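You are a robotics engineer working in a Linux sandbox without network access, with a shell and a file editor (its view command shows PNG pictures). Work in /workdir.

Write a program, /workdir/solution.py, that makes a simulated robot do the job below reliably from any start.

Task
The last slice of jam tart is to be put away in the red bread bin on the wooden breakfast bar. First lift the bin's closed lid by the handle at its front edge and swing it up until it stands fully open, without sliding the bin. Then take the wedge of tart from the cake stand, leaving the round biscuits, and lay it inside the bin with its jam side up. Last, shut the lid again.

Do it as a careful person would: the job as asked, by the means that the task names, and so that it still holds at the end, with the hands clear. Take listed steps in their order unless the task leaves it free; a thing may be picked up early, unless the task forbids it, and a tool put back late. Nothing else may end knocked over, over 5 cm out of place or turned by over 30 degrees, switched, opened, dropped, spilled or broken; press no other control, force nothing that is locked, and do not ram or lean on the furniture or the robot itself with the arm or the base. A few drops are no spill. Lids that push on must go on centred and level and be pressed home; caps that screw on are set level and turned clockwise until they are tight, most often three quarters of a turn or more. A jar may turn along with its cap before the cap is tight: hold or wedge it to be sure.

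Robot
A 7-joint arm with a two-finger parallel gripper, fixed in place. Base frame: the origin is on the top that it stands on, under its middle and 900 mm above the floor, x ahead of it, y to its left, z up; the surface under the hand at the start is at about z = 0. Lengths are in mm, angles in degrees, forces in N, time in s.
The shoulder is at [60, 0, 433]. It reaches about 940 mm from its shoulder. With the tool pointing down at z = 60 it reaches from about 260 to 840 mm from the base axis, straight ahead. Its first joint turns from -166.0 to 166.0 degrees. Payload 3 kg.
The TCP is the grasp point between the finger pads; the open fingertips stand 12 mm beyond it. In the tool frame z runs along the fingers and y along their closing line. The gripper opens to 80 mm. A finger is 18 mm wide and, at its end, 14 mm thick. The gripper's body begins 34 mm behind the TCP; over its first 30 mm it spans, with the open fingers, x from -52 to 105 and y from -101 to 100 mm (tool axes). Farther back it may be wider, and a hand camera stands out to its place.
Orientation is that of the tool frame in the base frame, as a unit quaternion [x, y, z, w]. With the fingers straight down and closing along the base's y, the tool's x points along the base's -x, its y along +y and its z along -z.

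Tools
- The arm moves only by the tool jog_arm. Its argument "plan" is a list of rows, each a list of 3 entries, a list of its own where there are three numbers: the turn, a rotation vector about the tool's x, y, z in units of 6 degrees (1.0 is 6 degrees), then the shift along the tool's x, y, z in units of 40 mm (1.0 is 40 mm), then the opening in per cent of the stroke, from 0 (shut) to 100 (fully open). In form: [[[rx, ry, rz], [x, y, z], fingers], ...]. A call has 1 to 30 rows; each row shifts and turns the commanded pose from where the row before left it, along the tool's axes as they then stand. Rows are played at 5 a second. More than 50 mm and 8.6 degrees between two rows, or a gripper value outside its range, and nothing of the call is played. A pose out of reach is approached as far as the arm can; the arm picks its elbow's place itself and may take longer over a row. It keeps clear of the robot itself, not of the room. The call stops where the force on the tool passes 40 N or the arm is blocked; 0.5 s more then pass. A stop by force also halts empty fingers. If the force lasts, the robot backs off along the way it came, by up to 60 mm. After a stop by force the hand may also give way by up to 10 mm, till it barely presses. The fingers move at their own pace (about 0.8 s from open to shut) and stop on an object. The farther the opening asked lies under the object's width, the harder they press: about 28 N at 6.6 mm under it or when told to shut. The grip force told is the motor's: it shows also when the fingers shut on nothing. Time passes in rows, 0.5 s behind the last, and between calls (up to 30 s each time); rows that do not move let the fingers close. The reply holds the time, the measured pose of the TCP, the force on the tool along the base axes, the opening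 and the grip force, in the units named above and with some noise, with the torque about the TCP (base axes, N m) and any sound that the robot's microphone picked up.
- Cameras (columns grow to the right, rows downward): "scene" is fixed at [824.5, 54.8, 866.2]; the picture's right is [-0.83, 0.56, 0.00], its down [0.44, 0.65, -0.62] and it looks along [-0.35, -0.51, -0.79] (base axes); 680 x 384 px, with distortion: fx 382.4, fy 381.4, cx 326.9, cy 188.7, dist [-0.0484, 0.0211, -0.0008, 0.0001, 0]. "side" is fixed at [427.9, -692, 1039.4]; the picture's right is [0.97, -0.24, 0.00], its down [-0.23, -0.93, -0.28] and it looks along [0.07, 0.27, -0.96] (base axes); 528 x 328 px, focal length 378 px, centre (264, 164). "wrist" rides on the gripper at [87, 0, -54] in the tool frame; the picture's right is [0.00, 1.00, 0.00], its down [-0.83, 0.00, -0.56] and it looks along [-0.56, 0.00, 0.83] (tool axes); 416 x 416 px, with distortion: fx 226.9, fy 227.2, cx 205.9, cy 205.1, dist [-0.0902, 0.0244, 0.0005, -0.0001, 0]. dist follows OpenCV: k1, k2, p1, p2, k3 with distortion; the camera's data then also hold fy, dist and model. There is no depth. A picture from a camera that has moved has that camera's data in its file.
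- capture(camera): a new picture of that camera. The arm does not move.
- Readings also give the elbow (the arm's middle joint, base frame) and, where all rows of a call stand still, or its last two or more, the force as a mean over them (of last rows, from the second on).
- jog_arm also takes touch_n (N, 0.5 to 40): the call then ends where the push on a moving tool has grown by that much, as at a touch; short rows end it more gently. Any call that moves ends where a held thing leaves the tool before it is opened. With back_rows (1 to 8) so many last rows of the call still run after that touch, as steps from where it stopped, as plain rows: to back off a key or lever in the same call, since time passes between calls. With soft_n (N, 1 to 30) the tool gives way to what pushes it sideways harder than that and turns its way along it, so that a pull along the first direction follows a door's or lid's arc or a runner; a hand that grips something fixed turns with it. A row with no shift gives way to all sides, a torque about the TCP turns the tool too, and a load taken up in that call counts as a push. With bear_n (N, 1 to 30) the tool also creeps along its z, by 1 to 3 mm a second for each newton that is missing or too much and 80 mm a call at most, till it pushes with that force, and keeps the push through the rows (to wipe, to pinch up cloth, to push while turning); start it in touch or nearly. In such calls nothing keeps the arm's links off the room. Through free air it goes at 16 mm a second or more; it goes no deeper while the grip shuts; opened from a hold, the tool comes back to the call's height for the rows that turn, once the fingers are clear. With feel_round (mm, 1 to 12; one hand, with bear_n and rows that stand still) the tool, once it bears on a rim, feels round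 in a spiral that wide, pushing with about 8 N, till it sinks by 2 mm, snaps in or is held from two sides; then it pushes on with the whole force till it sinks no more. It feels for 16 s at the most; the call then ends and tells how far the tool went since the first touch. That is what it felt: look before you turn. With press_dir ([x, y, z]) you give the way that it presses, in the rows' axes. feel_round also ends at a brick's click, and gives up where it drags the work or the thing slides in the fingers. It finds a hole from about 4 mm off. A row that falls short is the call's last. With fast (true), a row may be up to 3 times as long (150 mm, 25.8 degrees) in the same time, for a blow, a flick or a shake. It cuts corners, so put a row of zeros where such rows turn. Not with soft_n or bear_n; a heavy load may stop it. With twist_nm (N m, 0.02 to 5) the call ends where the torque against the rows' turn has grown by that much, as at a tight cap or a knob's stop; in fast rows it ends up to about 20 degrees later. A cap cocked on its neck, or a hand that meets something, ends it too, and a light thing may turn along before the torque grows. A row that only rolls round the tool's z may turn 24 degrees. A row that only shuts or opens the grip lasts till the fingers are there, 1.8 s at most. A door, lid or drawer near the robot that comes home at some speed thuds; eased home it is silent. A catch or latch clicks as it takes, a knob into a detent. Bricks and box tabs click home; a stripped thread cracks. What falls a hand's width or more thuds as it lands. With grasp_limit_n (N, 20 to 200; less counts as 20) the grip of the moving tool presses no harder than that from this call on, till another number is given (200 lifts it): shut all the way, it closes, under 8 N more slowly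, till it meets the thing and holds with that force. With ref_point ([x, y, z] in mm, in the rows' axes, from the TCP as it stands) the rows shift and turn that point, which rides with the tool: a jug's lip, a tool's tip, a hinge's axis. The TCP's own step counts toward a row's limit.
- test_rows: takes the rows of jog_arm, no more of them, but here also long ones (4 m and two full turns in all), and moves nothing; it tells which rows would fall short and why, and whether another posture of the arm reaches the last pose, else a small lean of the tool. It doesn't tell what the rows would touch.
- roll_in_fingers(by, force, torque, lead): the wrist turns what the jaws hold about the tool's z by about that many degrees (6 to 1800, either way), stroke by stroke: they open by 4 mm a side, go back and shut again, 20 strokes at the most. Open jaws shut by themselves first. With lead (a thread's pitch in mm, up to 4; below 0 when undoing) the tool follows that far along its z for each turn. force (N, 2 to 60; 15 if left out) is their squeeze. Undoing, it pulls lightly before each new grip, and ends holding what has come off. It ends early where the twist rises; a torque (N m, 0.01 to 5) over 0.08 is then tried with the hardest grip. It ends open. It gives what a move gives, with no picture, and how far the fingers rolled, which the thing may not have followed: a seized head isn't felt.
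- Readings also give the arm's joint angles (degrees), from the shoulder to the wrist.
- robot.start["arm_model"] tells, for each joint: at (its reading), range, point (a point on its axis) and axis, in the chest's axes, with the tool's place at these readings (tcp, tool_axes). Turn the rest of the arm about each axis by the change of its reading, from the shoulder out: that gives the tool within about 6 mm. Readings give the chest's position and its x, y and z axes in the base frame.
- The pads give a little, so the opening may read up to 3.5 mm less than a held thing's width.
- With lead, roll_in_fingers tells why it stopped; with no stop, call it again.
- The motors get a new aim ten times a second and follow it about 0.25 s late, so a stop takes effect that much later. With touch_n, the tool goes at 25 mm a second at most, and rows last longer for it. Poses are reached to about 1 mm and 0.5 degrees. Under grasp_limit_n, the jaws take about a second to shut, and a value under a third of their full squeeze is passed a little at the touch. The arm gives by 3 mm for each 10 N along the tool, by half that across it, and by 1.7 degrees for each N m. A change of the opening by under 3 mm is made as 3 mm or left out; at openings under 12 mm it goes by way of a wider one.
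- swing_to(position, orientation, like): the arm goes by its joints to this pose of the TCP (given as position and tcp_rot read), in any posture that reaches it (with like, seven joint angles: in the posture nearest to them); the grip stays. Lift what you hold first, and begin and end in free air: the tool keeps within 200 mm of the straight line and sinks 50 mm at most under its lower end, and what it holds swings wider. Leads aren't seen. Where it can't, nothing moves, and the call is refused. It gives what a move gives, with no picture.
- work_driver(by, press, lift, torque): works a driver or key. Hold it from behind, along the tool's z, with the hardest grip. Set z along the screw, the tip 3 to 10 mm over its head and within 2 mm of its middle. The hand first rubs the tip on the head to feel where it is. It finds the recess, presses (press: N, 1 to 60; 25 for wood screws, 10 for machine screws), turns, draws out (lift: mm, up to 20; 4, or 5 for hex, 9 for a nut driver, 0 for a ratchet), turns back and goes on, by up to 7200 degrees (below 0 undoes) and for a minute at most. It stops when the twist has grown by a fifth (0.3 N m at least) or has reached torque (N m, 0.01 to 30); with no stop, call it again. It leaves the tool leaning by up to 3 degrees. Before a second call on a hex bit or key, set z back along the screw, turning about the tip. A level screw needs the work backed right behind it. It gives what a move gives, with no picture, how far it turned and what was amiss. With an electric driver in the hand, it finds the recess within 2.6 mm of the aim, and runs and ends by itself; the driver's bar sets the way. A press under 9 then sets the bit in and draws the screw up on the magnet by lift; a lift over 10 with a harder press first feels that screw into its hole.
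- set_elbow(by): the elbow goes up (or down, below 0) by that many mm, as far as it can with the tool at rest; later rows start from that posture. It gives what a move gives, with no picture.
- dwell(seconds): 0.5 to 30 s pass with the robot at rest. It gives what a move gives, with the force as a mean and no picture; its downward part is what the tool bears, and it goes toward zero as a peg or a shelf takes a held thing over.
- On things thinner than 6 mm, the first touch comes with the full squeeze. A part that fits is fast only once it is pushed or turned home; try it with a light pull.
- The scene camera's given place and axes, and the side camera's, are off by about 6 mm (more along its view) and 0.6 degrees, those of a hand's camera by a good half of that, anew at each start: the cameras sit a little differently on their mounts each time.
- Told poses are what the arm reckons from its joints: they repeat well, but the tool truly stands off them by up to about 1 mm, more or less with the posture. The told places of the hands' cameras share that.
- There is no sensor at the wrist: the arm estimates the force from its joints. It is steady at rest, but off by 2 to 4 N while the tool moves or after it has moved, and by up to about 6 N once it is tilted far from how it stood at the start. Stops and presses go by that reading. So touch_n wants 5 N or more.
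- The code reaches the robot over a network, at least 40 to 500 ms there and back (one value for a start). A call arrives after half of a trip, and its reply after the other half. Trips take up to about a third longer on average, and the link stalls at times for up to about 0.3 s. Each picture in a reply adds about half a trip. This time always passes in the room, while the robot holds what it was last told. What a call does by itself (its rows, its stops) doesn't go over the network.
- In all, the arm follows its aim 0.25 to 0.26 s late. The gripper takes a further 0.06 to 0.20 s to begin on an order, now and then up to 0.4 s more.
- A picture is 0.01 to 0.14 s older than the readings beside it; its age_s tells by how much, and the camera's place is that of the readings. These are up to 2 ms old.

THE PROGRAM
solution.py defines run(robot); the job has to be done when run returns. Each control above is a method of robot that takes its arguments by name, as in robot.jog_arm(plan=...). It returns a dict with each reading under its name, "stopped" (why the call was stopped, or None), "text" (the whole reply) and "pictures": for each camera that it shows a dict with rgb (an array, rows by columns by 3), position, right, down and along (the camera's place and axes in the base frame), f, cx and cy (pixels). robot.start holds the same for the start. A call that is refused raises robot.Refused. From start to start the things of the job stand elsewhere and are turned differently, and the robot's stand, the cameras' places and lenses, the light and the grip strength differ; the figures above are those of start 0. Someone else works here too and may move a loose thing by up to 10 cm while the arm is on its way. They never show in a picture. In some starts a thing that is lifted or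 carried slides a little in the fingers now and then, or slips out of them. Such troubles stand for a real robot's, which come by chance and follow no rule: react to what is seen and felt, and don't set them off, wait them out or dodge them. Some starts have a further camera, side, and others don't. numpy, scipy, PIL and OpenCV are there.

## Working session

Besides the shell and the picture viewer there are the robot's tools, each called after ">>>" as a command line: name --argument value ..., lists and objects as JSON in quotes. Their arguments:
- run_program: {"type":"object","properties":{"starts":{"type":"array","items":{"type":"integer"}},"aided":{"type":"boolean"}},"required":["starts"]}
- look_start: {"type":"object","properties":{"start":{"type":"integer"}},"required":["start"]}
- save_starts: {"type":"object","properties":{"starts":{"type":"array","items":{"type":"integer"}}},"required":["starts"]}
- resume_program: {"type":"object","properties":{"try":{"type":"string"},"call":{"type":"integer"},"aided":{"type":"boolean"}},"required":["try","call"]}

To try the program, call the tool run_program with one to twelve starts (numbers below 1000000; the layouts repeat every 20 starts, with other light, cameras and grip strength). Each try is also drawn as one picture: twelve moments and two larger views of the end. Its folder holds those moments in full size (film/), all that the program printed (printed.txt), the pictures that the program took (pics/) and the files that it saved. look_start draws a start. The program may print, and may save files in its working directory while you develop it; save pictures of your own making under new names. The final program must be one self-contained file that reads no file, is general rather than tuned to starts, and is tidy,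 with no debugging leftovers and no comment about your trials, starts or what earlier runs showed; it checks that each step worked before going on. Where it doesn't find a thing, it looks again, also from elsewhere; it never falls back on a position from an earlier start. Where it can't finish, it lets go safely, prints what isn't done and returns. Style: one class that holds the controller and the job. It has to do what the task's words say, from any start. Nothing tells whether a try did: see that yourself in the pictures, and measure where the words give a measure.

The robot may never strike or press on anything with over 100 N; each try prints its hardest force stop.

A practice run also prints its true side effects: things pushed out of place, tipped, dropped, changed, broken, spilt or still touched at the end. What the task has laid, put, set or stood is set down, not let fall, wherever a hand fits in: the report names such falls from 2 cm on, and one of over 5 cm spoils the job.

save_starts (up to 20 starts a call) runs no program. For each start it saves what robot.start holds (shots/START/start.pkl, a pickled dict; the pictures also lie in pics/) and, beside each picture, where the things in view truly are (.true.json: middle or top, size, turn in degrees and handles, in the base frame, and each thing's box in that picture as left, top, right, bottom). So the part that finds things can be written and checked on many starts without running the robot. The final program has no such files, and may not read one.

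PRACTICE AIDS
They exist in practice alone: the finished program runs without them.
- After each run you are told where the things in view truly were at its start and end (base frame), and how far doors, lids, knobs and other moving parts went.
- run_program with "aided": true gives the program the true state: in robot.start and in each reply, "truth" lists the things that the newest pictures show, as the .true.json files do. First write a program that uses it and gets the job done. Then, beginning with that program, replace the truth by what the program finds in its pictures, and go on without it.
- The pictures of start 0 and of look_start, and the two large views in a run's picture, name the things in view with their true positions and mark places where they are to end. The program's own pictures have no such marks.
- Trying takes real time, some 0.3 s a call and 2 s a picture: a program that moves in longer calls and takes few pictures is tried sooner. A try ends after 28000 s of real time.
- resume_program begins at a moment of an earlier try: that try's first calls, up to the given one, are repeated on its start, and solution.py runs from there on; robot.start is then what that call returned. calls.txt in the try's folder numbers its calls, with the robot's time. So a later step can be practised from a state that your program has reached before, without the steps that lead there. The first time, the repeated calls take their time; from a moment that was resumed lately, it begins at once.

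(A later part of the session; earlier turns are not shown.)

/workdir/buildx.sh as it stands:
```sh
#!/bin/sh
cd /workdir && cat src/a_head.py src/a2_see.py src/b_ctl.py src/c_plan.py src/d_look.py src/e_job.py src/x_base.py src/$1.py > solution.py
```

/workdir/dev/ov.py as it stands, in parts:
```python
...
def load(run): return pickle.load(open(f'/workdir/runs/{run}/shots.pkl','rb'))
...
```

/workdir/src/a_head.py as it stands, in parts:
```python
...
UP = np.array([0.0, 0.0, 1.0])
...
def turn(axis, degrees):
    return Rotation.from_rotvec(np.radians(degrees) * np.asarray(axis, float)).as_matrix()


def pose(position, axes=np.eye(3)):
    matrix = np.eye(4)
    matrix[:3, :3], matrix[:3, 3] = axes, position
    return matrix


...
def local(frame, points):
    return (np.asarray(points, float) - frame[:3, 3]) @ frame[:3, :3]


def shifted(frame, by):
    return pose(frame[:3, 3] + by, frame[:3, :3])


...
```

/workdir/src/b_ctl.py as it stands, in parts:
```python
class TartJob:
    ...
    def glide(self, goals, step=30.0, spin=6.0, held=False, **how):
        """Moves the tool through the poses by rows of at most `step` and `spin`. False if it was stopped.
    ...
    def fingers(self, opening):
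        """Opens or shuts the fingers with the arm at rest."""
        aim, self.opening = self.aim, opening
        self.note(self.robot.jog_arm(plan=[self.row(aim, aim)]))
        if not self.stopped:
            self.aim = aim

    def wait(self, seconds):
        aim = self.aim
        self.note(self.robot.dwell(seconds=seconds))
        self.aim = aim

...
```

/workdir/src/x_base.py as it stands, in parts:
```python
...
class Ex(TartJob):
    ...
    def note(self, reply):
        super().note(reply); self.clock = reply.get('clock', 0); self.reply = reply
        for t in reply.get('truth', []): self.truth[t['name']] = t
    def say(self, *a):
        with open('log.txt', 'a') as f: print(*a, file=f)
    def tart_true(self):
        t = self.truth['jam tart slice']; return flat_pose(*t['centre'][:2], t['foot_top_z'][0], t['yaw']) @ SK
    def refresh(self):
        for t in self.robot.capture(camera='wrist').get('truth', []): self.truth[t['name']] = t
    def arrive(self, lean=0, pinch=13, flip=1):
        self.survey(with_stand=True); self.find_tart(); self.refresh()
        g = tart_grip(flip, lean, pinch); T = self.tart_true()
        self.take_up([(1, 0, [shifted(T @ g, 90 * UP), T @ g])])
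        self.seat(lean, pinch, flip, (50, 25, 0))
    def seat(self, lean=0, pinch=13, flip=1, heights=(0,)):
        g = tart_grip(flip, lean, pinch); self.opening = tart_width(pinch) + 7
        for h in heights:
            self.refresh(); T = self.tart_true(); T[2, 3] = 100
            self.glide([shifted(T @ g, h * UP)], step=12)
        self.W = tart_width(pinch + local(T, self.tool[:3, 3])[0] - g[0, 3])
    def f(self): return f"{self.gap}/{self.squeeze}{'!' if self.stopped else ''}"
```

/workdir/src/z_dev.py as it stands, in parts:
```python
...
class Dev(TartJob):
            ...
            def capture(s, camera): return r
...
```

```bash
cd /workdir; cat dev/gaphead.py | head -60; for r in 012_start11 012_start31 012_start51 012_start71 012_start91 012_start111 013_start71; do echo == $r; cat runs/$r/log.txt runs/$r/printed.txt 2>/dev/null | cut -c1-230 | head -8; done
```

```text
import numpy as np
def px(im):
    g=im[283:297].astype(float).mean(0).mean(1)
    # outer edges of the dark pads (white finger -> dark pad)
    d=np.diff(g)
    def pk(a,lo,hi):
        i=lo+np.argmax(a[lo:hi]); w=np.maximum(a[i-1:i+2],0); return i+(w[2]-w[0])/w.sum()
    return pk(d,262,312)-pk(-d,108,158)
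def tools(robot):
    def f(l): return f"{l['finger_gap']}/{l['finger_force']}{'!' if l['stopped'] else ''}"
    def g(*o,dz=0.0,**k): return f(robot.jog_arm(plan=[[[0,0,0],[0,0,dz/40],x/0.8] for x in o],**k))
    def d(): return f(robot.dwell(seconds=0.5))
    def c(n): return ' '.join(f"{(px(robot.capture(camera='wrist')['pictures']['wrist']['rgb'])-K0)/K1:.1f}" for i in range(n))
    return f,g,d,c
K0,K1=45.08,2.66
== 012_start11
off 6 s 5.0 W 43.6 o 38.6 [7.  0.9 8.6] tilt 0
34.3/11.1! 35.4/13.0 39.2/1.1 38.9/1.7
   38.9/1.2 [6.1 0.4 4.2] tilt 0;   38.9/1.7 [ 6.  -0.2  5.1] tilt 0;   38.9/1.4 [6.6 0.2 4.2] tilt 0;   38.9/1.4 [ 5.8 -0.1  4.8] tilt 0;38.9/0.7 [ 5.9 -0.2  4.7] tilt 0
== 012_start31
off 6 s 5.0 W 43.6 o 38.6 [ 32.  -14.   14.9] tilt 0
40.1/2.8 40.1/2.9 40.1/3.1 40.1/2.7
   38.9/0.0 [31.9 -8.5 18.9] tilt 0;   38.9/0.0 [31.4 -8.5 22.3] tilt 0;   38.9/0.1 [32.  -8.6 26.7] tilt 0;   38.9/0.1 [32.  -8.8 30.6] tilt 0;38.9/0.0 [32.  -8.7 30.5] tilt 0
== 012_start51
off 6 s 5.0 W 43.6 o 38.6 [5.5 0.7 4.2] tilt 0
39.0/2.2 38.8/2.3 38.8/2.3 38.8/1.8
   38.8/1.9 [ 5.3 -0.5  3.5] tilt 0;   38.8/2.2 [ 5.4 -0.6  4.4] tilt 0;   38.8/2.5 [ 5.4 -0.4  3.5] tilt 0;   38.8/1.5 [ 5.2 -0.5  4. ] tilt 0;38.8/1.6 [ 5.2 -0.7  4.1] tilt 0
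== 012_start71
off 6 s 5.0 W 43.6 o 38.6 [7.1 0.3 5. ] tilt 0
32.6/15.4! 38.4/0.6 38.4/1.1 38.4/1.1
   38.4/1.3 [ 6.7 -0.6  5.8] tilt 0;   38.4/1.4 [ 6.4 -0.5  4.7] tilt 0;   38.4/1.1 [ 6.7 -0.4  5.9] tilt 0;   38.4/1.8 [ 6.6 -0.5  6.2] tilt 0;38.4/1.0 [ 6.6 -0.6  6. ] tilt 0
== 012_start91
off 6 s 5.0 W 43.6 o 38.6 [ 33.7 -12.6  16.1] tilt 0
39.6/4.9 39.6/4.7 39.6/4.4 39.6/5.3
   38.4/0.4 [32.  -3.  16.6] tilt 0;   38.1/0.1 [32.5 -3.1 17.5] tilt 0;   38.1/0.1 [32.9 -2.8 18.8] tilt 0;   38.1/0.0 [32.9 -2.8 23.1] tilt 0;38.1/0.1 [33.  -2.8 23.1] tilt 0
== 012_start111
off 6 s 5.0 W 43.6 o 38.6 [ 6.7 -0.6  8.9] tilt 0
37.8/2.2! 37.8/3.1 37.8/2.6 37.8/2.8
   37.8/2.3 [ 5.6 -0.4  5.1] tilt 0;   37.8/2.7 [ 6.  -0.5  5.6] tilt 0;   37.8/2.2 [ 5.3 -0.1  4.7] tilt 0;   37.8/2.7 [ 5.4 -0.4  4.7] tilt 0;37.8/2.6 [ 5.4 -0.3  5.5] tilt 0
== 013_start71
42.6/0.0 [292.4, -575.0, 113.3] None ['mean force', 'fingers rolled', 'strokes']
12.8
position: [292.4, -575.0, 113.3]
tcp_rot: [0.543, 0.84, -0.001, -0.001]
ft_force: [1.4, -0.8, 0.3]
mean force: [1.27, -0.87, 0.24]
moment: [0.02, 0.19, -0.03]
finger_gap: 42.6
```

```bash
cd /workdir; cat > src/x2.py <<'E'
def run(robot):
    j = Ex(robot); j.arrive()
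    j.say('W', j.W, 'gap', j.gap)
    def tick(i, o=None, **k):
        return robot.jog_arm(plan=[[[0,0,0],[0,0,0.002*(-1)**i],(o or j.opening)/0.8]], touch_n=40, **k)
    ways = dict(touch=tick, elbow=lambda i: robot.set_elbow(by=0), elbow1=lambda i: robot.set_elbow(by=0.5*(-1)**i),
                swing=lambda i: robot.swing_to(position=j.reply['position'], orientation=j.reply['tcp_rot']),
                fast=lambda i: robot.jog_arm(plan=[[[0,0,0],[0,0,0.002*(-1)**i],j.opening/0.8]], fast=True),
                twist=lambda i: robot.jog_arm(plan=[[[0,0,0.01*(-1)**i],[0,0,0],j.opening/0.8]], twist_nm=5))
    for name, w in ways.items():
        try:
            ts = [w(i)['clock'] for i in range(4)]; j.say(name, np.diff(ts).round(2).tolist())
        except Exception as e: j.say(name, 'ERR', str(e)[:200])
    j.note(tick(0))
    for s in (3, 6.2):
        j.opening = j.W - s; out = []
        t0 = j.clock
        for i in range(24):
            j.note(tick(i)); out.append(f'{j.clock - t0:.1f}:' + j.f())
        j.say('s', s, 'asked', round(j.opening, 1), *out)
    j.fingers(j.W + 7); j.glide([shifted(j.tool, 40 * UP)])
E
./buildx.sh x2
```

```text
(no output)
```

>>> run_program --starts '[2]' --aided true

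```text
start 2: the program ran to its end; ended at 77 s after 92 calls; force stops 0; side effects: none; picture: runs/022_start2/film.png
truly, at the start (base frame, mm): bread bin lid middle [88.0, 744.0, 136.0], turned to -0.0 degrees (shut 0.0, open 78.0); jam tart slice middle [512.0, 713.0, 109.0], turned 5.0 degrees; bread bin middle [85.0, 810.0, 113.0], turned 3.0 degrees; nutcracker lever middle [-287.0, 239.0, 180.0], turned to 0.1 degrees (shut 0.0, open 55.0)
truly, at the end (base frame, mm): bread bin lid middle [88.0, 744.0, 136.0], turned to -0.0 degrees (shut 0.0, open 78.0); jam tart slice middle [512.0, 713.0, 109.0], turned 5.0 degrees; bread bin middle [85.0, 810.0, 113.0], turned 3.0 degrees; dipped biscuit middle [462.0, 796.0, 117.0], turned -26.0 degrees; chocolate chip biscuit middle [499.0, 779.0, 106.0], turned -27.0 degrees; dipped biscuit middle [439.0, 774.0, 106.0], turned -27.0 degrees; cake stand middle [499.0, 759.0, 63.0], turned -7.0 degrees; cocoa biscuit middle [555.0, 807.0, 106.0], turned -27.0 degrees; hard cheese piece middle [488.0, 391.0, 25.0], turned 5.0 degrees; glass dome middle [853.0, 705.0, 91.0], turned -7.0 degrees; hard cheese piece middle [574.0, 381.0, 25.0], turned 4.0 degrees
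truly, parts that move: bread bin lid turns from 0 (shut) to 78 (open) degrees: -0 at the start, -0 to -0 on the way, -0 at the end; nutcracker lever turns from 0 (shut) to 55 (open) degrees: 0.1 at the start, 0.1 to 0.1 on the way, 0.1 at the end
```

```bash
cd /workdir; cat $(ls -d runs/* | tail -1)/log.txt
```

```text
W 25.310433110805707 gap 49.0
touch [0.8, 0.7, 0.8]
elbow [0.9, 0.8, 0.8]
elbow1 [0.8, 0.9, 0.8]
swing [0.7, 0.8, 0.7]
fast [0.7, 0.8, 0.7]
twist [0.7, 0.8, 0.7]
s 3 asked 22.3 1.2:21.9/0.1 1.9:21.9/0.0 2.7:21.9/0.1 3.4:21.9/0.0 4.2:21.9/0.0 4.9:21.9/0.1 5.7:21.9/0.0 6.4:21.9/0.1 7.2:21.9/0.0 7.9:21.9/0.1 8.7:21.9/0.0 9.4:21.9/0.1 10.2:21.9/0.1 10.9:21.9/0.0 11.6:21.9/0.0 12.4:21.9/0.0 13.1:21.9/0.0 13.9:21.9/0.1 14.6:21.9/0.1 15.4:21.9/0.1 16.1:21.9/0.1 16.9:21.9/0.1 17.6:21.9/0.1 18.4:21.9/0.2
s 6.2 asked 19.1 1.2:19.0/0.2 2.0:19.0/0.1 2.7:19.0/0.2 3.5:19.0/0.0 4.2:19.0/0.0 4.9:19.0/0.1 5.7:19.0/0.0 6.4:19.0/0.0 7.2:19.0/0.1 7.9:19.0/0.1 8.7:19.0/0.0 9.4:19.0/0.1 10.2:19.0/0.0 10.9:19.0/0.1 11.7:19.0/0.0 12.4:19.0/0.0 13.2:19.0/0.1 13.9:19.0/0.0 14.6:19.0/0.0 15.4:19.0/0.2 16.1:19.0/0.1 16.9:19.0/0.1 17.6:19.0/0.1 18.4:19.0/0.0
```

```bash
cd /workdir; cat > src/x2.py <<'E'
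import pickle
def run(robot):
    j = Ex(robot); j.arrive()
    j.say('W', j.W, 'gap', j.gap)
    def tick(i, d, o=None, **k):
        return robot.jog_arm(plan=[[[0,0,0],[0,0,-d/40*(-1)**i],(o or j.opening)/0.8]], touch_n=40, **k)
    for d in (0.2, 0.5, 1, 2):
        ts = [tick(i, d)['clock'] for i in range(4)]; j.say(d, np.diff(ts).round(2).tolist())
    j.seat()
    j.say('W', j.W)
    shots = []
    for s in (3, 6.2):
        j.opening = j.W - s; out = []
        j.note(tick(0, 0.5)); t0 = j.clock; out.append(j.f())
        for i in range(28):
            r = robot.capture(camera='wrist'); p = r['pictures']['wrist']
            shots.append((s, r['taken'], t0, p['age_s'], p['rgb'][240:340]))
        j.wait(0.5); out.append(f'{j.clock - t0:.1f}:' + j.f())
        j.say('s', s, 'asked', round(j.opening, 1), *out)
    pickle.dump(shots, open('tr.pkl', 'wb'))
    j.fingers(j.W + 7); j.glide([shifted(j.tool, 40 * UP)])
E
./buildx.sh x2
```

```text
(no output)
```

>>> run_program --starts '[18]' --aided true

```text
start 18: the program ran to its end; ended at 41 s after 96 calls; force stops 1, the hardest at 40 N; side effects: tart slice broken; picture: runs/023_start18/film.png
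truly, at the start (base frame, mm): bread bin lid middle [241.0, -231.0, 136.0], turned to -0.0 degrees (shut 0.0, open 78.0); jam tart slice middle [180.0, -712.0, 109.0], turned -82.0 degrees; bread bin middle [307.0, -232.0, 113.0], turned -90.0 degrees
truly, at the end (base frame, mm): bread bin lid middle [241.0, -231.0, 136.0], turned to -0.0 degrees (shut 0.0, open 78.0); jam tart slice middle [180.0, -712.0, 109.0], turned -82.0 degrees; bread bin middle [307.0, -232.0, 113.0], turned -90.0 degrees; chocolate chip biscuit middle [247.0, -697.0, 106.0], turned -116.0 degrees; cake stand middle [225.0, -697.0, 63.0], turned -94.0 degrees; dipped biscuit middle [238.0, -637.0, 106.0], turned -114.0 degrees; cocoa biscuit middle [276.0, -751.0, 106.0], turned -114.0 degrees; dipped biscuit middle [278.0, -653.0, 112.0], turned -120.0 degrees; hard cheese piece middle [-99.0, -747.0, 25.0], turned -82.0 degrees; hard cheese piece middle [-105.0, -833.0, 25.0], turned -83.0 degrees; hard cheese piece middle [-132.0, -788.0, 25.0], turned -82.0 degrees; olive wood board middle [-118.0, -811.0, 7.0], turned -94.0 degrees; calculator divide key middle [-133.0, -568.0, 16.0], slid to -0.0 (shut 0.0, open 3.0); hard cheese piece middle [-138.0, -874.0, 25.0], turned -115.0 degrees; calculator key 9 middle [-134.0, -544.0, 16.0], slid to -0.0 (shut 0.0, open 3.0); calculator times key middle [-157.0, -570.0, 16.0], slid to -0.0 (shut 0.0, open 3.0)
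truly, parts that move: bread bin lid turns from 0 (shut) to 78 (open) degrees: -0 at the start, -0 to -0 on the way, -0 at the end; calculator divide key slides from 0 (shut) to 3 (open) mm: -0 at the start, -0 to -0 on the way, -0 at the end; calculator key 9 slides from 0 (shut) to 3 (open) mm: -0 at the start, -0 to -0 on the way, -0 at the end; calculator times key slides from 0 (shut) to 3 (open) mm: -0 at the start, -0 to -0 on the way, -0 at the end
```

```bash
cd /workdir; d=$(ls -d runs/* | tail -1); cat $d/log.txt; python3 - <<E
import pickle,numpy as np,cv2
S=pickle.load(open('$d/tr.pkl','rb'))
print(S[0][:4])
cv2.imwrite('/tmp/v.png',np.hstack([np.vstack([s[4][30:70,100:316,::-1] for s in S[k:k+14]]) for k in (0,14,28,42)]))
E
```

```text
W 42.627834455810316 gap 48.8
0.2 [0.8, 0.8, 0.7]
0.5 [0.7, 0.8, 0.8]
1 [0.8, 0.8, 0.7]
2 [0.7, 0.8, 0.8]
W 42.28323763028962
s 3 asked 39.3 40.1/1.8 3.8:39.7/1.7
s 6.2 asked 36.1 32.5/13.4! 3.8:36.3/1.2
(3, '', 29.3, 0.022)
```

```bash
cd /workdir; d=runs/023_start18; sed -n '30,42p;64,70p;92,96p' $d/calls.txt; python3 - <<E
import pickle,numpy as np,cv2
S=pickle.load(open('$d/tr.pkl','rb'))
def px(im):
    g=im[43:57].astype(float).mean(0).mean(1)
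    d=np.diff(g)
    def pk(a,lo,hi):
        i=lo+np.argmax(a[lo:hi]); w=np.maximum(a[i-1:i+2],0); return i+(w[2]-w[0])/w.sum()
    return pk(d,262,312)-pk(-d,108,158)
print([round((px(s[4])-45.08)/2.66,1) for s in S])
E
```

```text
30 25.7 s jog_arm
31 26.5 s jog_arm
32 27.3 s jog_arm
33 27.3 s capture
34 28.4 s jog_arm
35 29.3 s jog_arm
36 29.4 s capture
37 29.5 s capture
38 29.6 s capture
39 29.7 s capture
40 29.8 s capture
41 29.9 s capture
42 30.0 s capture
64 33.1 s dwell
65 34.4 s jog_arm
66 34.5 s capture
67 34.5 s capture
68 34.6 s capture
69 34.7 s capture
70 34.8 s capture
92 37.0 s capture
93 37.1 s capture
94 38.2 s dwell
95 39.5 s jog_arm
96 40.5 s jog_arm
[np.float64(39.4), np.float64(39.4), np.float64(39.0), np.float64(39.4), np.float64(39.0), np.float64(39.0), np.float64(39.0), np.float64(39.4), np.float64(39.4), np.float64(39.0), np.float64(39.0), np.float64(39.0), np.float64(39.4), np.float64(39.4), np.float64(39.4), np.float64(39.0), np.float64(39.0), np.float64(39.0), np.float64(39.0), np.float64(39.0), np.float64(39.0), np.float64(39.0), np.float64(39.0), np.float64(39.0), np.float64(39.4), np.float64(39.0), np.float64(39.0), np.float64(39.0), np.float64(32.1), np.float64(44.2), np.float64(35.3), np.float64(35.3), np.float64(35.7), np.float64(36.1), np.float64(36.5), np.float64(36.8), np.float64(36.4), np.float64(36.4), np.float64(35.7), np.float64(35.7), np.float64(35.3), np.float64(35.3), np.float64(33.5), np.float64(32.6), np.float64(44.2), np.float64(44.2), np.float64(33.5), np.float64(35.7), np.float64(35.7), np.float64(35.7), np.float64(36.4), np.float64(36.4), np.float64(36.8), np.float64(36.1), np.float64(35.7), np.float64(36.1)]
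```

View /tmp/v.png

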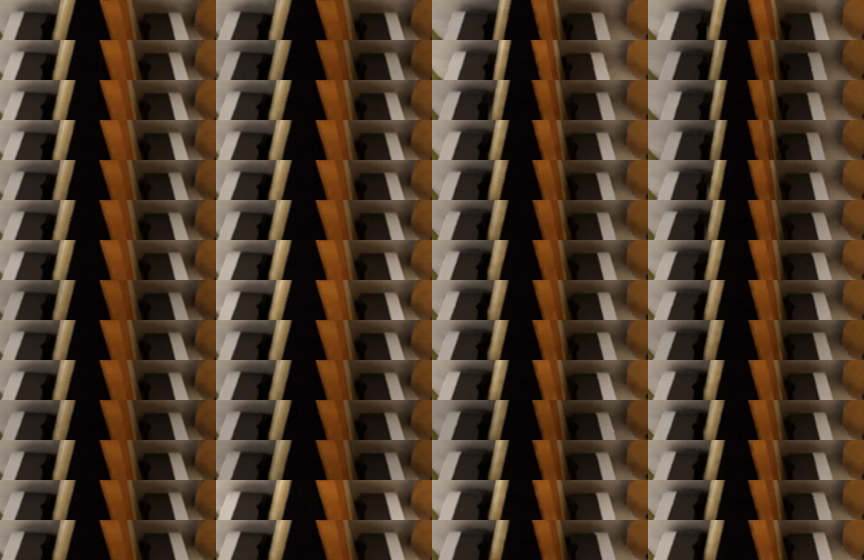

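```bash
cd /workdir; tail -22 runs/009_start0/solution.py; echo ------; tail -16 runs/010_start0/solution.py; echo -----; tail -22 runs/011_start0/solution.py; sed -n '1,200p' runs/009_start0/calls.txt | awk '{printf "%s %s %s | ", $1,$2,$4}'
```

```text
    g=im[283:297].astype(float).mean(0).mean(1)
    # outer edges of the dark pads (white finger -> dark pad)
    d=np.diff(g)
    def pk(a,lo,hi):
        i=lo+np.argmax(a[lo:hi]); w=np.maximum(a[i-1:i+2],0); return i+(w[2]-w[0])/w.sum()
    return pk(d,262,312)-pk(-d,108,158)
def tools(robot):
    def f(l): return f"{l['finger_gap']}/{l['finger_force']}{'!' if l['stopped'] else ''}"
    def g(*o,dz=0.0,**k): return f(robot.jog_arm(plan=[[[0,0,0],[0,0,dz/40],x/0.8] for x in o],**k))
    def d(): return f(robot.dwell(seconds=0.5))
    def c(n): return ' '.join(f"{(px(robot.capture(camera='wrist')['pictures']['wrist']['rgb'])-K0)/K1:.1f}" for i in range(n))
    return f,g,d,c
K0,K1=45.08,2.66
def run(robot):
    f,g,d,c=tools(robot)
    print(g(48.2),d())
    for o in (45,41.8,38.6,35.4):
        print(o,g(o,dz=0.5 if o in(45,38.6) else -0.5),'|',c(9),'|',d(),d())
    print(g(52))
    for o in (46,45,44,43,42):
        print(o,g(o),d(),'|',g(o+4))
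    g(52); robot.capture(camera='wrist')
------
    def c(n): return ' '.join(f"{(px(robot.capture(camera='wrist')['pictures']['wrist']['rgb'])-K0)/K1:.1f}" for i in range(n))
    return f,g,d,c
K0,K1=45.08,2.66
def run(robot):
    f,g,d,c=tools(robot)
    s=[1]
    def step(o,n=5,**k):
        s[0]*=-1
        print('  ',o,g(o,dz=0.5*s[0],**k),'|',c(n),'|',d())
    for lim in (20,200):
      for first in (46,45,44,43):
        print('limit',lim,g(52,grasp_limit_n=lim)); robot.dwell(seconds=3)
        step(first,7)
        step(first-3.2)
        if first>=45: step(first-6.4)
    g(52); robot.capture(camera='wrist')
-----
def run(robot):
    def f(l): return f"{l['finger_gap']}/{l['finger_force']}{'!'+l['stopped'][15:17] if l['stopped'] else ''}"
    def g(*o): return f(robot.jog_arm(plan=[[[0,0,0],[0,0,0.5*(-1)**i/40],x/0.8] for i,x in enumerate(o)]))
    def d(t=0.5): return f(robot.dwell(seconds=t))
    for k in range(12):
        e=(0,0.8,1.6,2.4)[k%4]
        g(51.4+e,51.4+e); d(2)
        print(e,g(48.2+e,45+e,41.8+e,38.6+e),d(),d(),d())
    g(52,52); robot.capture(camera='wrist')
1 4.0 jog_arm | 2 5.9 jog_arm | 3 6.2 capture | 4 7.5 jog_arm | 5 7.8 capture | 6 11.2 jog_arm | 7 11.4 capture | 8 14.8 jog_arm | 9 15.0 capture | 10 17.9 jog_arm | 11 18.1 capture | 12 19.6 jog_arm | 13 20.7 dwell | 14 22.1 jog_arm | 15 22.3 capture | 16 22.6 capture | 17 22.9 capture | 18 23.1 capture | 19 23.4 capture | 20 23.9 capture | 21 24.1 capture | 22 24.4 capture | 23 24.7 capture | 24 25.9 dwell | 25 27.1 dwell | 26 28.2 jog_arm | 27 28.4 capture | 28 28.7 capture | 29 29.0 capture | 30 29.3 capture | 31 29.6 capture | 32 29.9 capture | 33 30.1 capture | 34 30.4 capture | 35 30.7 capture | 36 32.0 dwell | 37 33.2 dwell | 38 34.8 jog_arm | 39 35.0 capture | 40 35.2 capture | 41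 35.5 capture | 42 35.8 capture | 43 36.1 capture | 44 36.3 capture | 45 36.6 capture | 46 36.9 capture | 47 37.2 capture | 48 38.4 dwell | 49 39.6 dwell | 50 40.7 jog_arm | 51 40.9 capture | 52 41.1 capture | 53 41.4 capture | 54 41.7 capture | 55 42.0 capture | 56 42.2 capture | 57 42.5 capture | 58 42.7 capture | 59 43.0 capture | 60 44.3 dwell | 61 45.5 dwell | 62 46.6 jog_arm | 63 47.7 jog_arm | 64 48.8 dwell | 65 50.2 jog_arm | 66 51.3 jog_arm | 67 52.5 dwell | 68 53.9 jog_arm | 69 55.0 jog_arm | 70 56.2 dwell | 71 57.6 jog_arm | 72 58.7 jog_arm | 73 59.9 dwell | 74 61.0 jog_arm | 75 62.1 jog_arm | 76 63.3 dwell | 77 64.7 jog_arm | 78 65.8 jog_arm | 79 66.0 capture | 
```

```bash
cd /workdir; sed -n '/grip/,$p' runs/020_start7/log.txt | cut -c1-220 | head -24; awk '$2>72 && $2<105 {printf "%s %s %s | ", $1,$2,$4}' runs/020_start7/calls.txt; echo; sed -n '/grip/,$p' runs/020_start11/log.txt | cut -c1-200 | head -34
```

```text
49 grip -1.0 -12 [-100.   85.  245.  120.]
49 #8 tart True sh 0.77 d [-1.4  1.1  0.   0.2] err [-0.1 -0.5  0.  -0. ]
51 #9 tart True sh 0.75 d [-13.8 -27.4   0.    0. ] err [-0.2 -0.7  0.  -0. ]
51 reach False
58 #10 tart True sh 0.74 d [ 1.3  0.4  0.  -0.1] err [ 1.1 -0.3  0.  -0.1]
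61 grip -1.0 -12 [-100.   85.  245.  120.]
61 #11 tart True sh 0.64 d [-1.6 -0.3  0.   0. ] err [-0.5 -0.6  0.  -0. ]
63 #12 tart True sh 0.74 d [ 0.4 -0.3  0.  -0.2] err [-0.  -0.9  0.  -0.2]
64 #13 tart True sh 0.68 d [-0.5 -0.1  0.   0.3] err [-0.5 -1.   0.   0.1]
67 reach True 0.92
75 pinch True W 39.7 asked 39.7 hand [ 5.2  0.6 15.3] [39.7] 39.0/8.4 40.2/1.5 39.9/1.4 39.9/0.7 39.9/1.1 39.9/1.0 39.9/0.8
77 #15 held 0 0.2 39.9/1.6 tilt 0 slid [-0.3  0.   0.4  0.1]
83    stop: stopped in row 25: the held thing left the tool; t F [ 1.1 -1.3  0.9]
83    text: xes: [[1.0, 0.0, 0.0], [0.0, 1.0, 0.0], [0.0, 0.0, 1.0]]
heard: thud
stopped in row 25: the held thing left the tool; the commanded pose is now the measured one
88 LOST at [418.1 422.9 135.7]
92 LOST at [418.1 422.9 135.7]
97 #16 tart False
103 #17 tart False
110 #18 tart False
113 #19 tart False
116 #20 tart False
121 #21 tart False
53 73.2 dwell | 54 74.3 dwell | 55 75.4 dwell | 56 77.0 jog_arm | 57 77.1 capture | 58 83.0 jog_arm | 59 84.2 dwell | 60 85.3 dwell | 61 86.5 dwell | 62 87.6 dwell | 63 88.7 dwell | 64 89.8 dwell | 65 91.0 dwell | 66 92.1 dwell | 67 93.1 jog_arm | 68 94.3 jog_arm | 69 95.6 jog_arm | 70 97.4 swing_to | 71 97.5 capture | 72 100.0 swing_to | 73 101.6 swing_to | 74 103.3 swing_to | 75 103.4 capture | 
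64 grip -1.0 0 [-105.   85.  145.  195.]
64 #8 tart True sh 0.89 d [ 0.6 -0.6  0.  -0.1] err [ 0.6 -0.2  0.  -0.4]
67 #9 tart True sh 0.83 d [ 0.6 -0.3  0.   0. ] err [ 1.3 -0.5  0.  -0.4]
69 #10 tart True sh 0.86 d [ 0.1 -0.1  0.   0.1] err [ 1.4 -0.5  0.  -0.3]
72    stop: stopped in row 9: the force on the tool changed by F [ 0.1 -0.3  0.2]
74    stop: stopped in row 4: the force on the tool changed by F [-0.9  1.2  8. ]
74 reach False
80 #11 tart True sh 0.84 d [-0.3  0.2  0.  -0. ] err [ 1.1 -0.4  0.  -0.3]
83 grip -1.0 12 [ 45. 105. 195. 160.]
83 #12 tart True sh 0.88 d [ 0.2 -0.   0.  -0.1] err [ 1.3 -0.4  0.  -0.4]
86 #13 tart True sh 0.95 d [ 0.  -0.3  0.   0.1] err [ 1.3 -0.7  0.  -0.3]
87 #14 tart True sh 0.96 d [ 0.   0.1  0.  -0. ] err [ 1.3 -0.6  0.  -0.3]
91 reach True 0.93
100 pinch True W 40.1 asked 40.1 hand [ 4.5 -0.5 15.7] [40.1] 41.1/2.1 40.7/1.6 40.7/1.4 40.7/1.2 40.7/1.5 40.7/1.4 40.7/1.0
102    stop: stopped in row 6: the held thing left the tool; th F [ 0.1 -0.1 -2.6]
107 LOST at [ 293.3 -572.8  132.5]
112 LOST at [ 293.3 -572.8  132.5]
119 #16 tart True sh 0.81 d [ 1.1 -0.2  0.   0. ] err [ 0.9 -1.3  0.  -0.3]
122 grip -1.0 12 [ 45. 105. 195. 160.]
122 #17 tart True sh 0.9 d [-0.3  0.2  0.  -0.1] err [ 0.6 -1.1  0.  -0.4]
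124 #18 tart True sh 0.95 d [ 0.2 -0.   0.   0.1] err [ 0.8 -1.2  0.  -0.4]
126 #19 tart True sh 0.93 d [ 0.1 -0.1  0.   0. ] err [ 0.9 -1.3  0.  -0.3]
130 reach True 0.89
139 pinch True W 38.9 asked 38.9 hand [ 4.  -0.8 15.5] [38.9] 38.7/5.8 39.4/1.5 39.4/1.5 39.4/1.3 39.4/1.6 39.4/1.0 39.4/1.1
141 #21 held 0 0.0 39.4/1.7 tilt 0 slid [ 2.2 -0.6  0.1 -0.3]
144    stop: stopped in row 9: the held thing left the tool; th F [ 1.4 -1.4 -2.8]
147 #22 held 0 0.1 39.2/1.6 tilt 2 slid [ 0.5 -0.4  5.6  0.2]
152 #23 held 0 0.0 39.2/1.0 tilt 2 slid [-0.  -0.1  5.7 -0.4]
156 #24 held 0 0.0 39.2/1.3 tilt 2 slid [-0.7 -0.5  4.7 -0.1]
166 swing False [ -36.4   21.6  -11.     5.6 -121.9  -50.1  -37.2] None
175 #25 tart True sh 0.59 d [ 1.3 -1.3  0.   0.6] err [ 0.9 -0.5  0.   0.5]
180 hold (-1, 49, 56, 24, 25)
180 #26 bin True lid 78.0 d [-2.1  1.   0.1] err [-1.8 -0.1  0.   0.2] 78.0
182 #27 bin True lid 78.0 d [ 0.2 -1.2  0.1] err [-1.6 -1.2  0.   0.2] 78.0
```

```bash
cd /workdir; cat > src/x3.py <<'E'
def run(robot):
    j = Ex.__new__(Ex); j.robot = robot; j.opening = 39.7
    j.note(robot.jog_arm(plan=[[[0,0,0],[0,0,0],39.7/0.8]]))
    def st():
        t = j.truth.get('jam tart slice', {})
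        return f"{j.clock:.0f}:{j.f()}" + (f" {local(j.tool, t['centre'])}" if t else '')
    j.refresh(); j.say(st(), j.tool[:3, 3])
    out = []
    for i in range(14):
        j.wait(0.5); out.append(f'{j.clock:.0f}:' + j.f())
    j.refresh(); j.say(*out, st())
    home = j.tool
    for i in range(10):
        j.glide([shifted(home, turn(UP, 90 * i) @ (40, 0, 0)), home], step=8); txt = j.stopped
        j.refresh(); j.say(st(), txt and txt[:50], 'thud' in j.reply['text'])
E
./buildx.sh x3
```

```text
(no output)
```

>>> resume_program --try "020_start7" --call 57 --aided true

```text
start 7: the program ran to its end; ended at 125 s after 37 calls; force stops 0; side effects: none; picture: runs/024_start7/film.png
truly, at the start (base frame, mm): bread bin lid middle [363.0, 678.0, 136.0], turned to -0.0 degrees (shut 0.0, open 78.0); jam tart slice middle [666.0, 330.0, 109.0], turned -34.0 degrees; bread bin middle [411.0, 724.0, 113.0], turned -46.0 degrees; calculator key 7 middle [369.0, 160.0, 16.0], slid to -0.0 (shut 0.0, open 3.0); calculator key 8 middle [388.0, 145.0, 16.0], slid to -0.0 (shut 0.0, open 3.0); calculator key 9 middle [407.0, 130.0, 16.0], slid to -0.0 (shut 0.0, open 3.0); calculator key 4 middle [354.0, 140.0, 16.0], slid to -0.0 (shut 0.0, open 3.0); calculator key 5 middle [373.0, 126.0, 16.0], slid to -0.0 (shut 0.0, open 3.0); calculator divide key middle [426.0, 115.0, 16.0], slid to -0.0 (shut 0.0, open 3.0); calculator key 6 middle [392.0, 111.0, 16.0], slid to -0.0 (shut 0.0, open 3.0); calculator key 1 middle [339.0, 121.0, 16.0], slid to -0.0 (shut 0.0, open 3.0); calculator middle [389.0, 127.0, 7.0], turned -38.0 degrees; calculator times key middle [410.0, 96.0, 16.0], slid to -0.0 (shut 0.0, open 3.0); calculator key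 2 middle [358.0, 106.0, 16.0], slid to -0.0 (shut 0.0, open 3.0); calculator key 3 middle [376.0, 92.0, 16.0], slid to -0.0 (shut 0.0, open 3.0); dipped biscuit middle [648.0, 423.0, 106.0], turned -66.0 degrees
truly, at the end (base frame, mm): bread bin lid middle [501.0, 810.0, 160.0], turned to 78.0 degrees (shut 0.0, open 78.0); jam tart slice middle [639.0, 312.0, 109.0], turned -34.0 degrees; bread bin top [418.0, 730.0, 30.0], turned -46.0 degrees; bread bin middle [411.0, 724.0, 113.0], turned -46.0 degrees; cake stand middle [685.0, 374.0, 63.0], turned -46.0 degrees; chocolate chip biscuit middle [698.0, 389.0, 106.0], turned -66.0 degrees; dipped biscuit middle [648.0, 423.0, 106.0], turned -66.0 degrees; dipped biscuit middle [680.0, 425.0, 117.0], turned -65.0 degrees; cocoa biscuit middle [759.0, 375.0, 106.0], turned -66.0 degrees; calculator divide key middle [426.0, 115.0, 16.0], slid to -0.0 (shut 0.0, open 3.0); hard cheese piece middle [581.0, 21.0, 25.0], turned -34.0 degrees; calculator key 9 middle [407.0, 130.0, 16.0], slid to -0.0 (shut 0.0, open 3.0); calculator key 8 middle [388.0, 145.0, 16.0], slid to -0.0 (shut 0.0, open 3.0); calculator key 7 middle [369.0, 160.0, 16.0], slid to -0.0 (shut 0.0, open 3.0); calculator times key middle [410.0, 96.0, 16.0], slid to -0.0 (shut 0.0, open 3.0); calculator middle [389.0, 127.0, 7.0], turned -38.0 degrees
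truly, parts that move: bread bin lid turns from 0 (shut) to 78 (open) degrees: -0 at the start, -0 to 78 on the way, 78 at the end; calculator key 7 slides from 0 (shut) to 3 (open) mm: -0 at the start, -0 to -0 on the way, -0 at the end; calculator key 8 slides from 0 (shut) to 3 (open) mm: -0 at the start, -0 to -0 on the way, -0 at the end; calculator key 9 slides from 0 (shut) to 3 (open) mm: -0 at the start, -0 to -0 on the way, -0 at the end; calculator key 4 slides from 0 (shut) to 3 (open) mm: -0 at the start, -0 to -0 on the way, -0 at the end; calculator key 5 slides from 0 (shut) to 3 (open) mm: -0 at the start, -0 to -0 on the way, -0 at the end; calculator divide key slides from 0 (shut) to 3 (open) mm: -0 at the start, -0 to -0 on the way, -0 at the end; calculator key 6 slides from 0 (shut) to 3 (open) mm: -0 at the start, -0 to -0 on the way, -0 at the end
```

```bash
cd /workdir; cat $(ls -d runs/* | tail -1)/log.txt
```

```text
78:39.9/1.1 [-3.4  1.8  7.5] [643.  313.6 134.6]
79:39.9/0.8 81:39.9/0.9 82:39.9/0.7 83:39.9/0.7 84:39.9/1.0 85:39.9/1.1 86:39.9/1.4 87:39.9/1.2 88:39.9/0.9 90:39.9/0.4 91:39.9/1.5 92:39.9/1.0 93:39.9/1.0 94:39.9/1.2 94:39.9/1.2 [-3.5  1.9  7.5]
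97:39.9/1.5 [-3.6  1.9  9.2] None False
100:39.9/1.2 [-4.1  1.8  7.6] None False
103:39.9/0.7 [-3.2  1.9  7.7] None False
106:39.6/0.2! [ 3.8  4.1 25.5] stopped in row 11: the held thing left the tool; t False
109:39.6/0.2 [ 3.1  3.6 25.3] None False
112:39.6/0.0 [ 4.   4.1 26.3] None False
115:39.6/0.1 [ 2.4  4.3 25.6] None False
118:39.6/0.0 [ 3.7  3.6 24.9] None False
121:39.6/0.0 [ 2.7  3.7 25.9] None False
124:39.6/0.0 [ 2.7  3.3 25.6] None False
```

```bash
cd /workdir; cat > src/x3.py <<'E'
def run(robot):
    j = Ex.__new__(Ex); j.robot = robot; j.opening = 39.7
    j.note(robot.jog_arm(plan=[[[0,0,0],[0,0,0],39.7/0.8]]))
    def st():
        t = j.truth.get('jam tart slice', {})
        return f"{j.clock:.0f}:{j.f()}" + (f" {local(j.tool, t['centre'])} tilt {t.get('tilt')}" if t else '')
    j.refresh(); j.say(st(), j.tool[:3, 3])
    T = j.tart_true()
    home = pose(j.tool[:3, 3] + 45 * UP, turn(T[:3, 1], -45) @ j.tool[:3, :3])
    j.glide([shifted(j.tool, 15 * UP), home], step=8, spin=3)
    j.refresh(); j.say(st(), j.stopped)
    for i in range(12):
        j.glide([shifted(home, turn(UP, 90 * i) @ (30, 0, 0)), home], step=8); txt = j.stopped
        j.refresh(); j.say(st(), txt and txt[:50], 'thud' in j.reply['text'])
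        if j.squeeze < 0.3 and txt: break
E
./buildx.sh x3
```

```text
(no output)
```

>>> resume_program --try "020_start7" --call 57 --aided true

```text
start 7: the program ran to its end; ended at 112 s after 28 calls; force stops 0; side effects: tart slice tipped; tart slice is still touched; picture: runs/025_start7/film.png
truly, at the start (base frame, mm): bread bin lid middle [363.0, 678.0, 136.0], turned to -0.0 degrees (shut 0.0, open 78.0); jam tart slice middle [666.0, 330.0, 109.0], turned -34.0 degrees; bread bin middle [411.0, 724.0, 113.0], turned -46.0 degrees; calculator key 7 middle [369.0, 160.0, 16.0], slid to -0.0 (shut 0.0, open 3.0); calculator key 8 middle [388.0, 145.0, 16.0], slid to -0.0 (shut 0.0, open 3.0); calculator key 9 middle [407.0, 130.0, 16.0], slid to -0.0 (shut 0.0, open 3.0); calculator key 4 middle [354.0, 140.0, 16.0], slid to -0.0 (shut 0.0, open 3.0); calculator key 5 middle [373.0, 126.0, 16.0], slid to -0.0 (shut 0.0, open 3.0); calculator divide key middle [426.0, 115.0, 16.0], slid to -0.0 (shut 0.0, open 3.0); calculator key 6 middle [392.0, 111.0, 16.0], slid to -0.0 (shut 0.0, open 3.0); calculator key 1 middle [339.0, 121.0, 16.0], slid to -0.0 (shut 0.0, open 3.0); calculator middle [389.0, 127.0, 7.0], turned -38.0 degrees; calculator times key middle [410.0, 96.0, 16.0], slid to -0.0 (shut 0.0, open 3.0); calculator key 2 middle [358.0, 106.0, 16.0], slid to -0.0 (shut 0.0, open 3.0); calculator key 3 middle [376.0, 92.0, 16.0], slid to -0.0 (shut 0.0, open 3.0); dipped biscuit middle [648.0, 423.0, 106.0], turned -66.0 degrees
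truly, at the end (base frame, mm): bread bin lid middle [501.0, 810.0, 160.0], turned to 78.0 degrees (shut 0.0, open 78.0); jam tart slice middle [642.0, 313.0, 171.0], turned -34.0 degrees; bread bin top [418.0, 730.0, 30.0], turned -46.0 degrees; bread bin middle [411.0, 724.0, 113.0], turned -46.0 degrees; chocolate chip biscuit middle [698.0, 389.0, 106.0], turned -66.0 degrees; cake stand middle [685.0, 374.0, 63.0], turned -46.0 degrees; dipped biscuit middle [648.0, 423.0, 106.0], turned -66.0 degrees; dipped biscuit middle [680.0, 425.0, 117.0], turned -65.0 degrees; cocoa biscuit middle [759.0, 375.0, 106.0], turned -66.0 degrees; calculator divide key middle [426.0, 115.0, 16.0], slid to -0.0 (shut 0.0, open 3.0); hard cheese piece middle [581.0, 21.0, 25.0], turned -34.0 degrees; calculator key 9 middle [407.0, 130.0, 16.0], slid to -0.0 (shut 0.0, open 3.0); calculator key 8 middle [388.0, 145.0, 16.0], slid to -0.0 (shut 0.0, open 3.0); calculator key 7 middle [369.0, 160.0, 16.0], slid to -0.0 (shut 0.0, open 3.0); calculator times key middle [410.0, 96.0, 16.0], slid to -0.0 (shut 0.0, open 3.0); calculator middle [389.0, 127.0, 7.0], turned -38.0 degrees
truly, parts that move: bread bin lid turns from 0 (shut) to 78 (open) degrees: -0 at the start, -0 to 78 on the way, 78 at the end; calculator key 7 slides from 0 (shut) to 3 (open) mm: -0 at the start, -0 to -0 on the way, -0 at the end; calculator key 8 slides from 0 (shut) to 3 (open) mm: -0 at the start, -0 to -0 on the way, -0 at the end; calculator key 9 slides from 0 (shut) to 3 (open) mm: -0 at the start, -0 to -0 on the way, -0 at the end; calculator key 4 slides from 0 (shut) to 3 (open) mm: -0 at the start, -0 to -0 on the way, -0 at the end; calculator key 5 slides from 0 (shut) to 3 (open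) mm: -0 at the start, -0 to -0 on the way, -0 at the end; calculator divide key slides from 0 (shut) to 3 (open) mm: -0 at the start, -0 to -0 on the way, -0 at the end; calculator key 6 slides from 0 (shut) to 3 (open) mm: -0 at the start, -0 to -0 on the way, -0 at the end
```

```bash
cd /workdir; cat $(ls -d runs/* | tail -1)/log.txt
```

```text
78:39.9/0.9 [-3.4  2.   7.4] tilt 0 [643.1 313.7 134.5]
82:39.9/0.6 [-3.5  1.1  7.8] tilt 44 None
85:39.9/0.9 [-4.3  1.4  7.8] tilt 38 None False
87:39.9/1.0 [-4.4  1.8  7.1] tilt 38 None False
90:39.9/1.0 [-4.5  1.1  8.2] tilt 38 None False
92:39.9/0.8 [-4.6  2.1  7.6] tilt 39 None False
94:39.9/0.9 [-4.6  0.8  7.6] tilt 38 None False
97:39.9/0.9 [-3.9  1.   7.2] tilt 38 None False
100:39.9/0.7 [-4.6  1.8  7.6] tilt 38 None False
102:39.9/0.8 [-4.1  1.8  7.4] tilt 38 None False
104:39.9/0.9 [-4.3  1.8  7.8] tilt 38 None False
107:39.9/0.8 [-3.9  1.3  7.2] tilt 38 None False
109:39.9/1.2 [-4.6  1.5  6.9] tilt 38 None False
112:39.9/1.3 [-4.8  1.6  7.1] tilt 38 None False
```

```bash
cd /workdir; sed -i 's/turn(T\[:3, 1\], -45)/turn(T[:3, 1], 0)/' src/x3.py; ./buildx.sh x3
```

```text
(no output)
```

>>> resume_program --try "020_start7" --call 57 --aided true

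```text
start 7: the program ran to its end; ended at 91 s after 14 calls; force stops 0; side effects: tart slice was dropped, not set down; jam tart slice was let fall 6 cm into its place; picture: runs/026_start7/film.png
truly, at the start (base frame, mm): bread bin lid middle [363.0, 678.0, 136.0], turned to -0.0 degrees (shut 0.0, open 78.0); jam tart slice middle [666.0, 330.0, 109.0], turned -34.0 degrees; bread bin middle [411.0, 724.0, 113.0], turned -46.0 degrees; calculator key 7 middle [369.0, 160.0, 16.0], slid to -0.0 (shut 0.0, open 3.0); calculator key 8 middle [388.0, 145.0, 16.0], slid to -0.0 (shut 0.0, open 3.0); calculator key 9 middle [407.0, 130.0, 16.0], slid to -0.0 (shut 0.0, open 3.0); calculator key 4 middle [354.0, 140.0, 16.0], slid to -0.0 (shut 0.0, open 3.0); calculator key 5 middle [373.0, 126.0, 16.0], slid to -0.0 (shut 0.0, open 3.0); calculator divide key middle [426.0, 115.0, 16.0], slid to -0.0 (shut 0.0, open 3.0); calculator key 6 middle [392.0, 111.0, 16.0], slid to -0.0 (shut 0.0, open 3.0); calculator key 1 middle [339.0, 121.0, 16.0], slid to -0.0 (shut 0.0, open 3.0); calculator middle [389.0, 127.0, 7.0], turned -38.0 degrees; calculator times key middle [410.0, 96.0, 16.0], slid to -0.0 (shut 0.0, open 3.0); calculator key 2 middle [358.0, 106.0, 16.0], slid to -0.0 (shut 0.0, open 3.0); calculator key 3 middle [376.0, 92.0, 16.0], slid to -0.0 (shut 0.0, open 3.0); dipped biscuit middle [648.0, 423.0, 106.0], turned -66.0 degrees
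truly, at the end (base frame, mm): bread bin lid middle [501.0, 810.0, 160.0], turned to 78.0 degrees (shut 0.0, open 78.0); jam tart slice middle [654.0, 315.0, 109.0], turned -35.0 degrees; bread bin top [418.0, 730.0, 30.0], turned -46.0 degrees; bread bin middle [411.0, 724.0, 113.0], turned -46.0 degrees; chocolate chip biscuit middle [698.0, 389.0, 106.0], turned -66.0 degrees; cake stand middle [685.0, 374.0, 63.0], turned -46.0 degrees; dipped biscuit middle [680.0, 425.0, 117.0], turned -65.0 degrees; cocoa biscuit middle [759.0, 375.0, 106.0], turned -66.0 degrees; dipped biscuit middle [648.0, 423.0, 106.0], turned -66.0 degrees; hard cheese piece middle [581.0, 21.0, 25.0], turned -34.0 degrees; calculator divide key middle [426.0, 115.0, 16.0], slid to -0.0 (shut 0.0, open 3.0); calculator key 9 middle [407.0, 130.0, 16.0], slid to -0.0 (shut 0.0, open 3.0); calculator key 8 middle [388.0, 145.0, 16.0], slid to -0.0 (shut 0.0, open 3.0); calculator key 7 middle [369.0, 160.0, 16.0], slid to -0.0 (shut 0.0, open 3.0); calculator times key middle [410.0, 96.0, 16.0], slid to -0.0 (shut 0.0, open 3.0); calculator middle [389.0, 127.0, 7.0], turned -38.0 degrees
truly, parts that move: bread bin lid turns from 0 (shut) to 78 (open) degrees: -0 at the start, -0 to 78 on the way, 78 at the end; calculator key 7 slides from 0 (shut) to 3 (open) mm: -0 at the start, -0 to -0 on the way, -0 at the end; calculator key 8 slides from 0 (shut) to 3 (open) mm: -0 at the start, -0 to -0 on the way, -0 at the end; calculator key 9 slides from 0 (shut) to 3 (open) mm: -0 at the start, -0 to -0 on the way, -0 at the end; calculator key 4 slides from 0 (shut) to 3 (open) mm: -0 at the start, -0 to -0 on the way, -0 at the end; calculator key 5 slides from 0 (shut) to 3 (open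) mm: -0 at the start, -0 to -0 on the way, -0 at the end; calculator divide key slides from 0 (shut) to 3 (open) mm: -0 at the start, -0 to -0 on the way, -0 at the end; calculator key 6 slides from 0 (shut) to 3 (open) mm: -0 at the start, -0 to -0 on the way, -0 at the end
```

```bash
cd /workdir; cat $(ls -d runs/* | tail -1)/log.txt
```

```text
78:39.9/0.9 [-3.4  2.   7.4] tilt 0 [643.1 313.7 134.5]
80:39.9/1.4 [-3.   1.4  7.3] tilt 1 None
82:39.9/0.7 [-3.1  1.2  8.5] tilt 2 None False
85:39.9/1.2 [-2.8  1.8  8.5] tilt 2 None False
87:39.9/1.2 [-3.1  1.3  8.1] tilt 2 None False
90:39.9/1.3 [-3.1  2.   8.7] tilt 2 None False
91:39.6/0.0! [ 2.5  7.3 71.6] tilt 0 stopped in row 4: the held thing left the tool; th False
```

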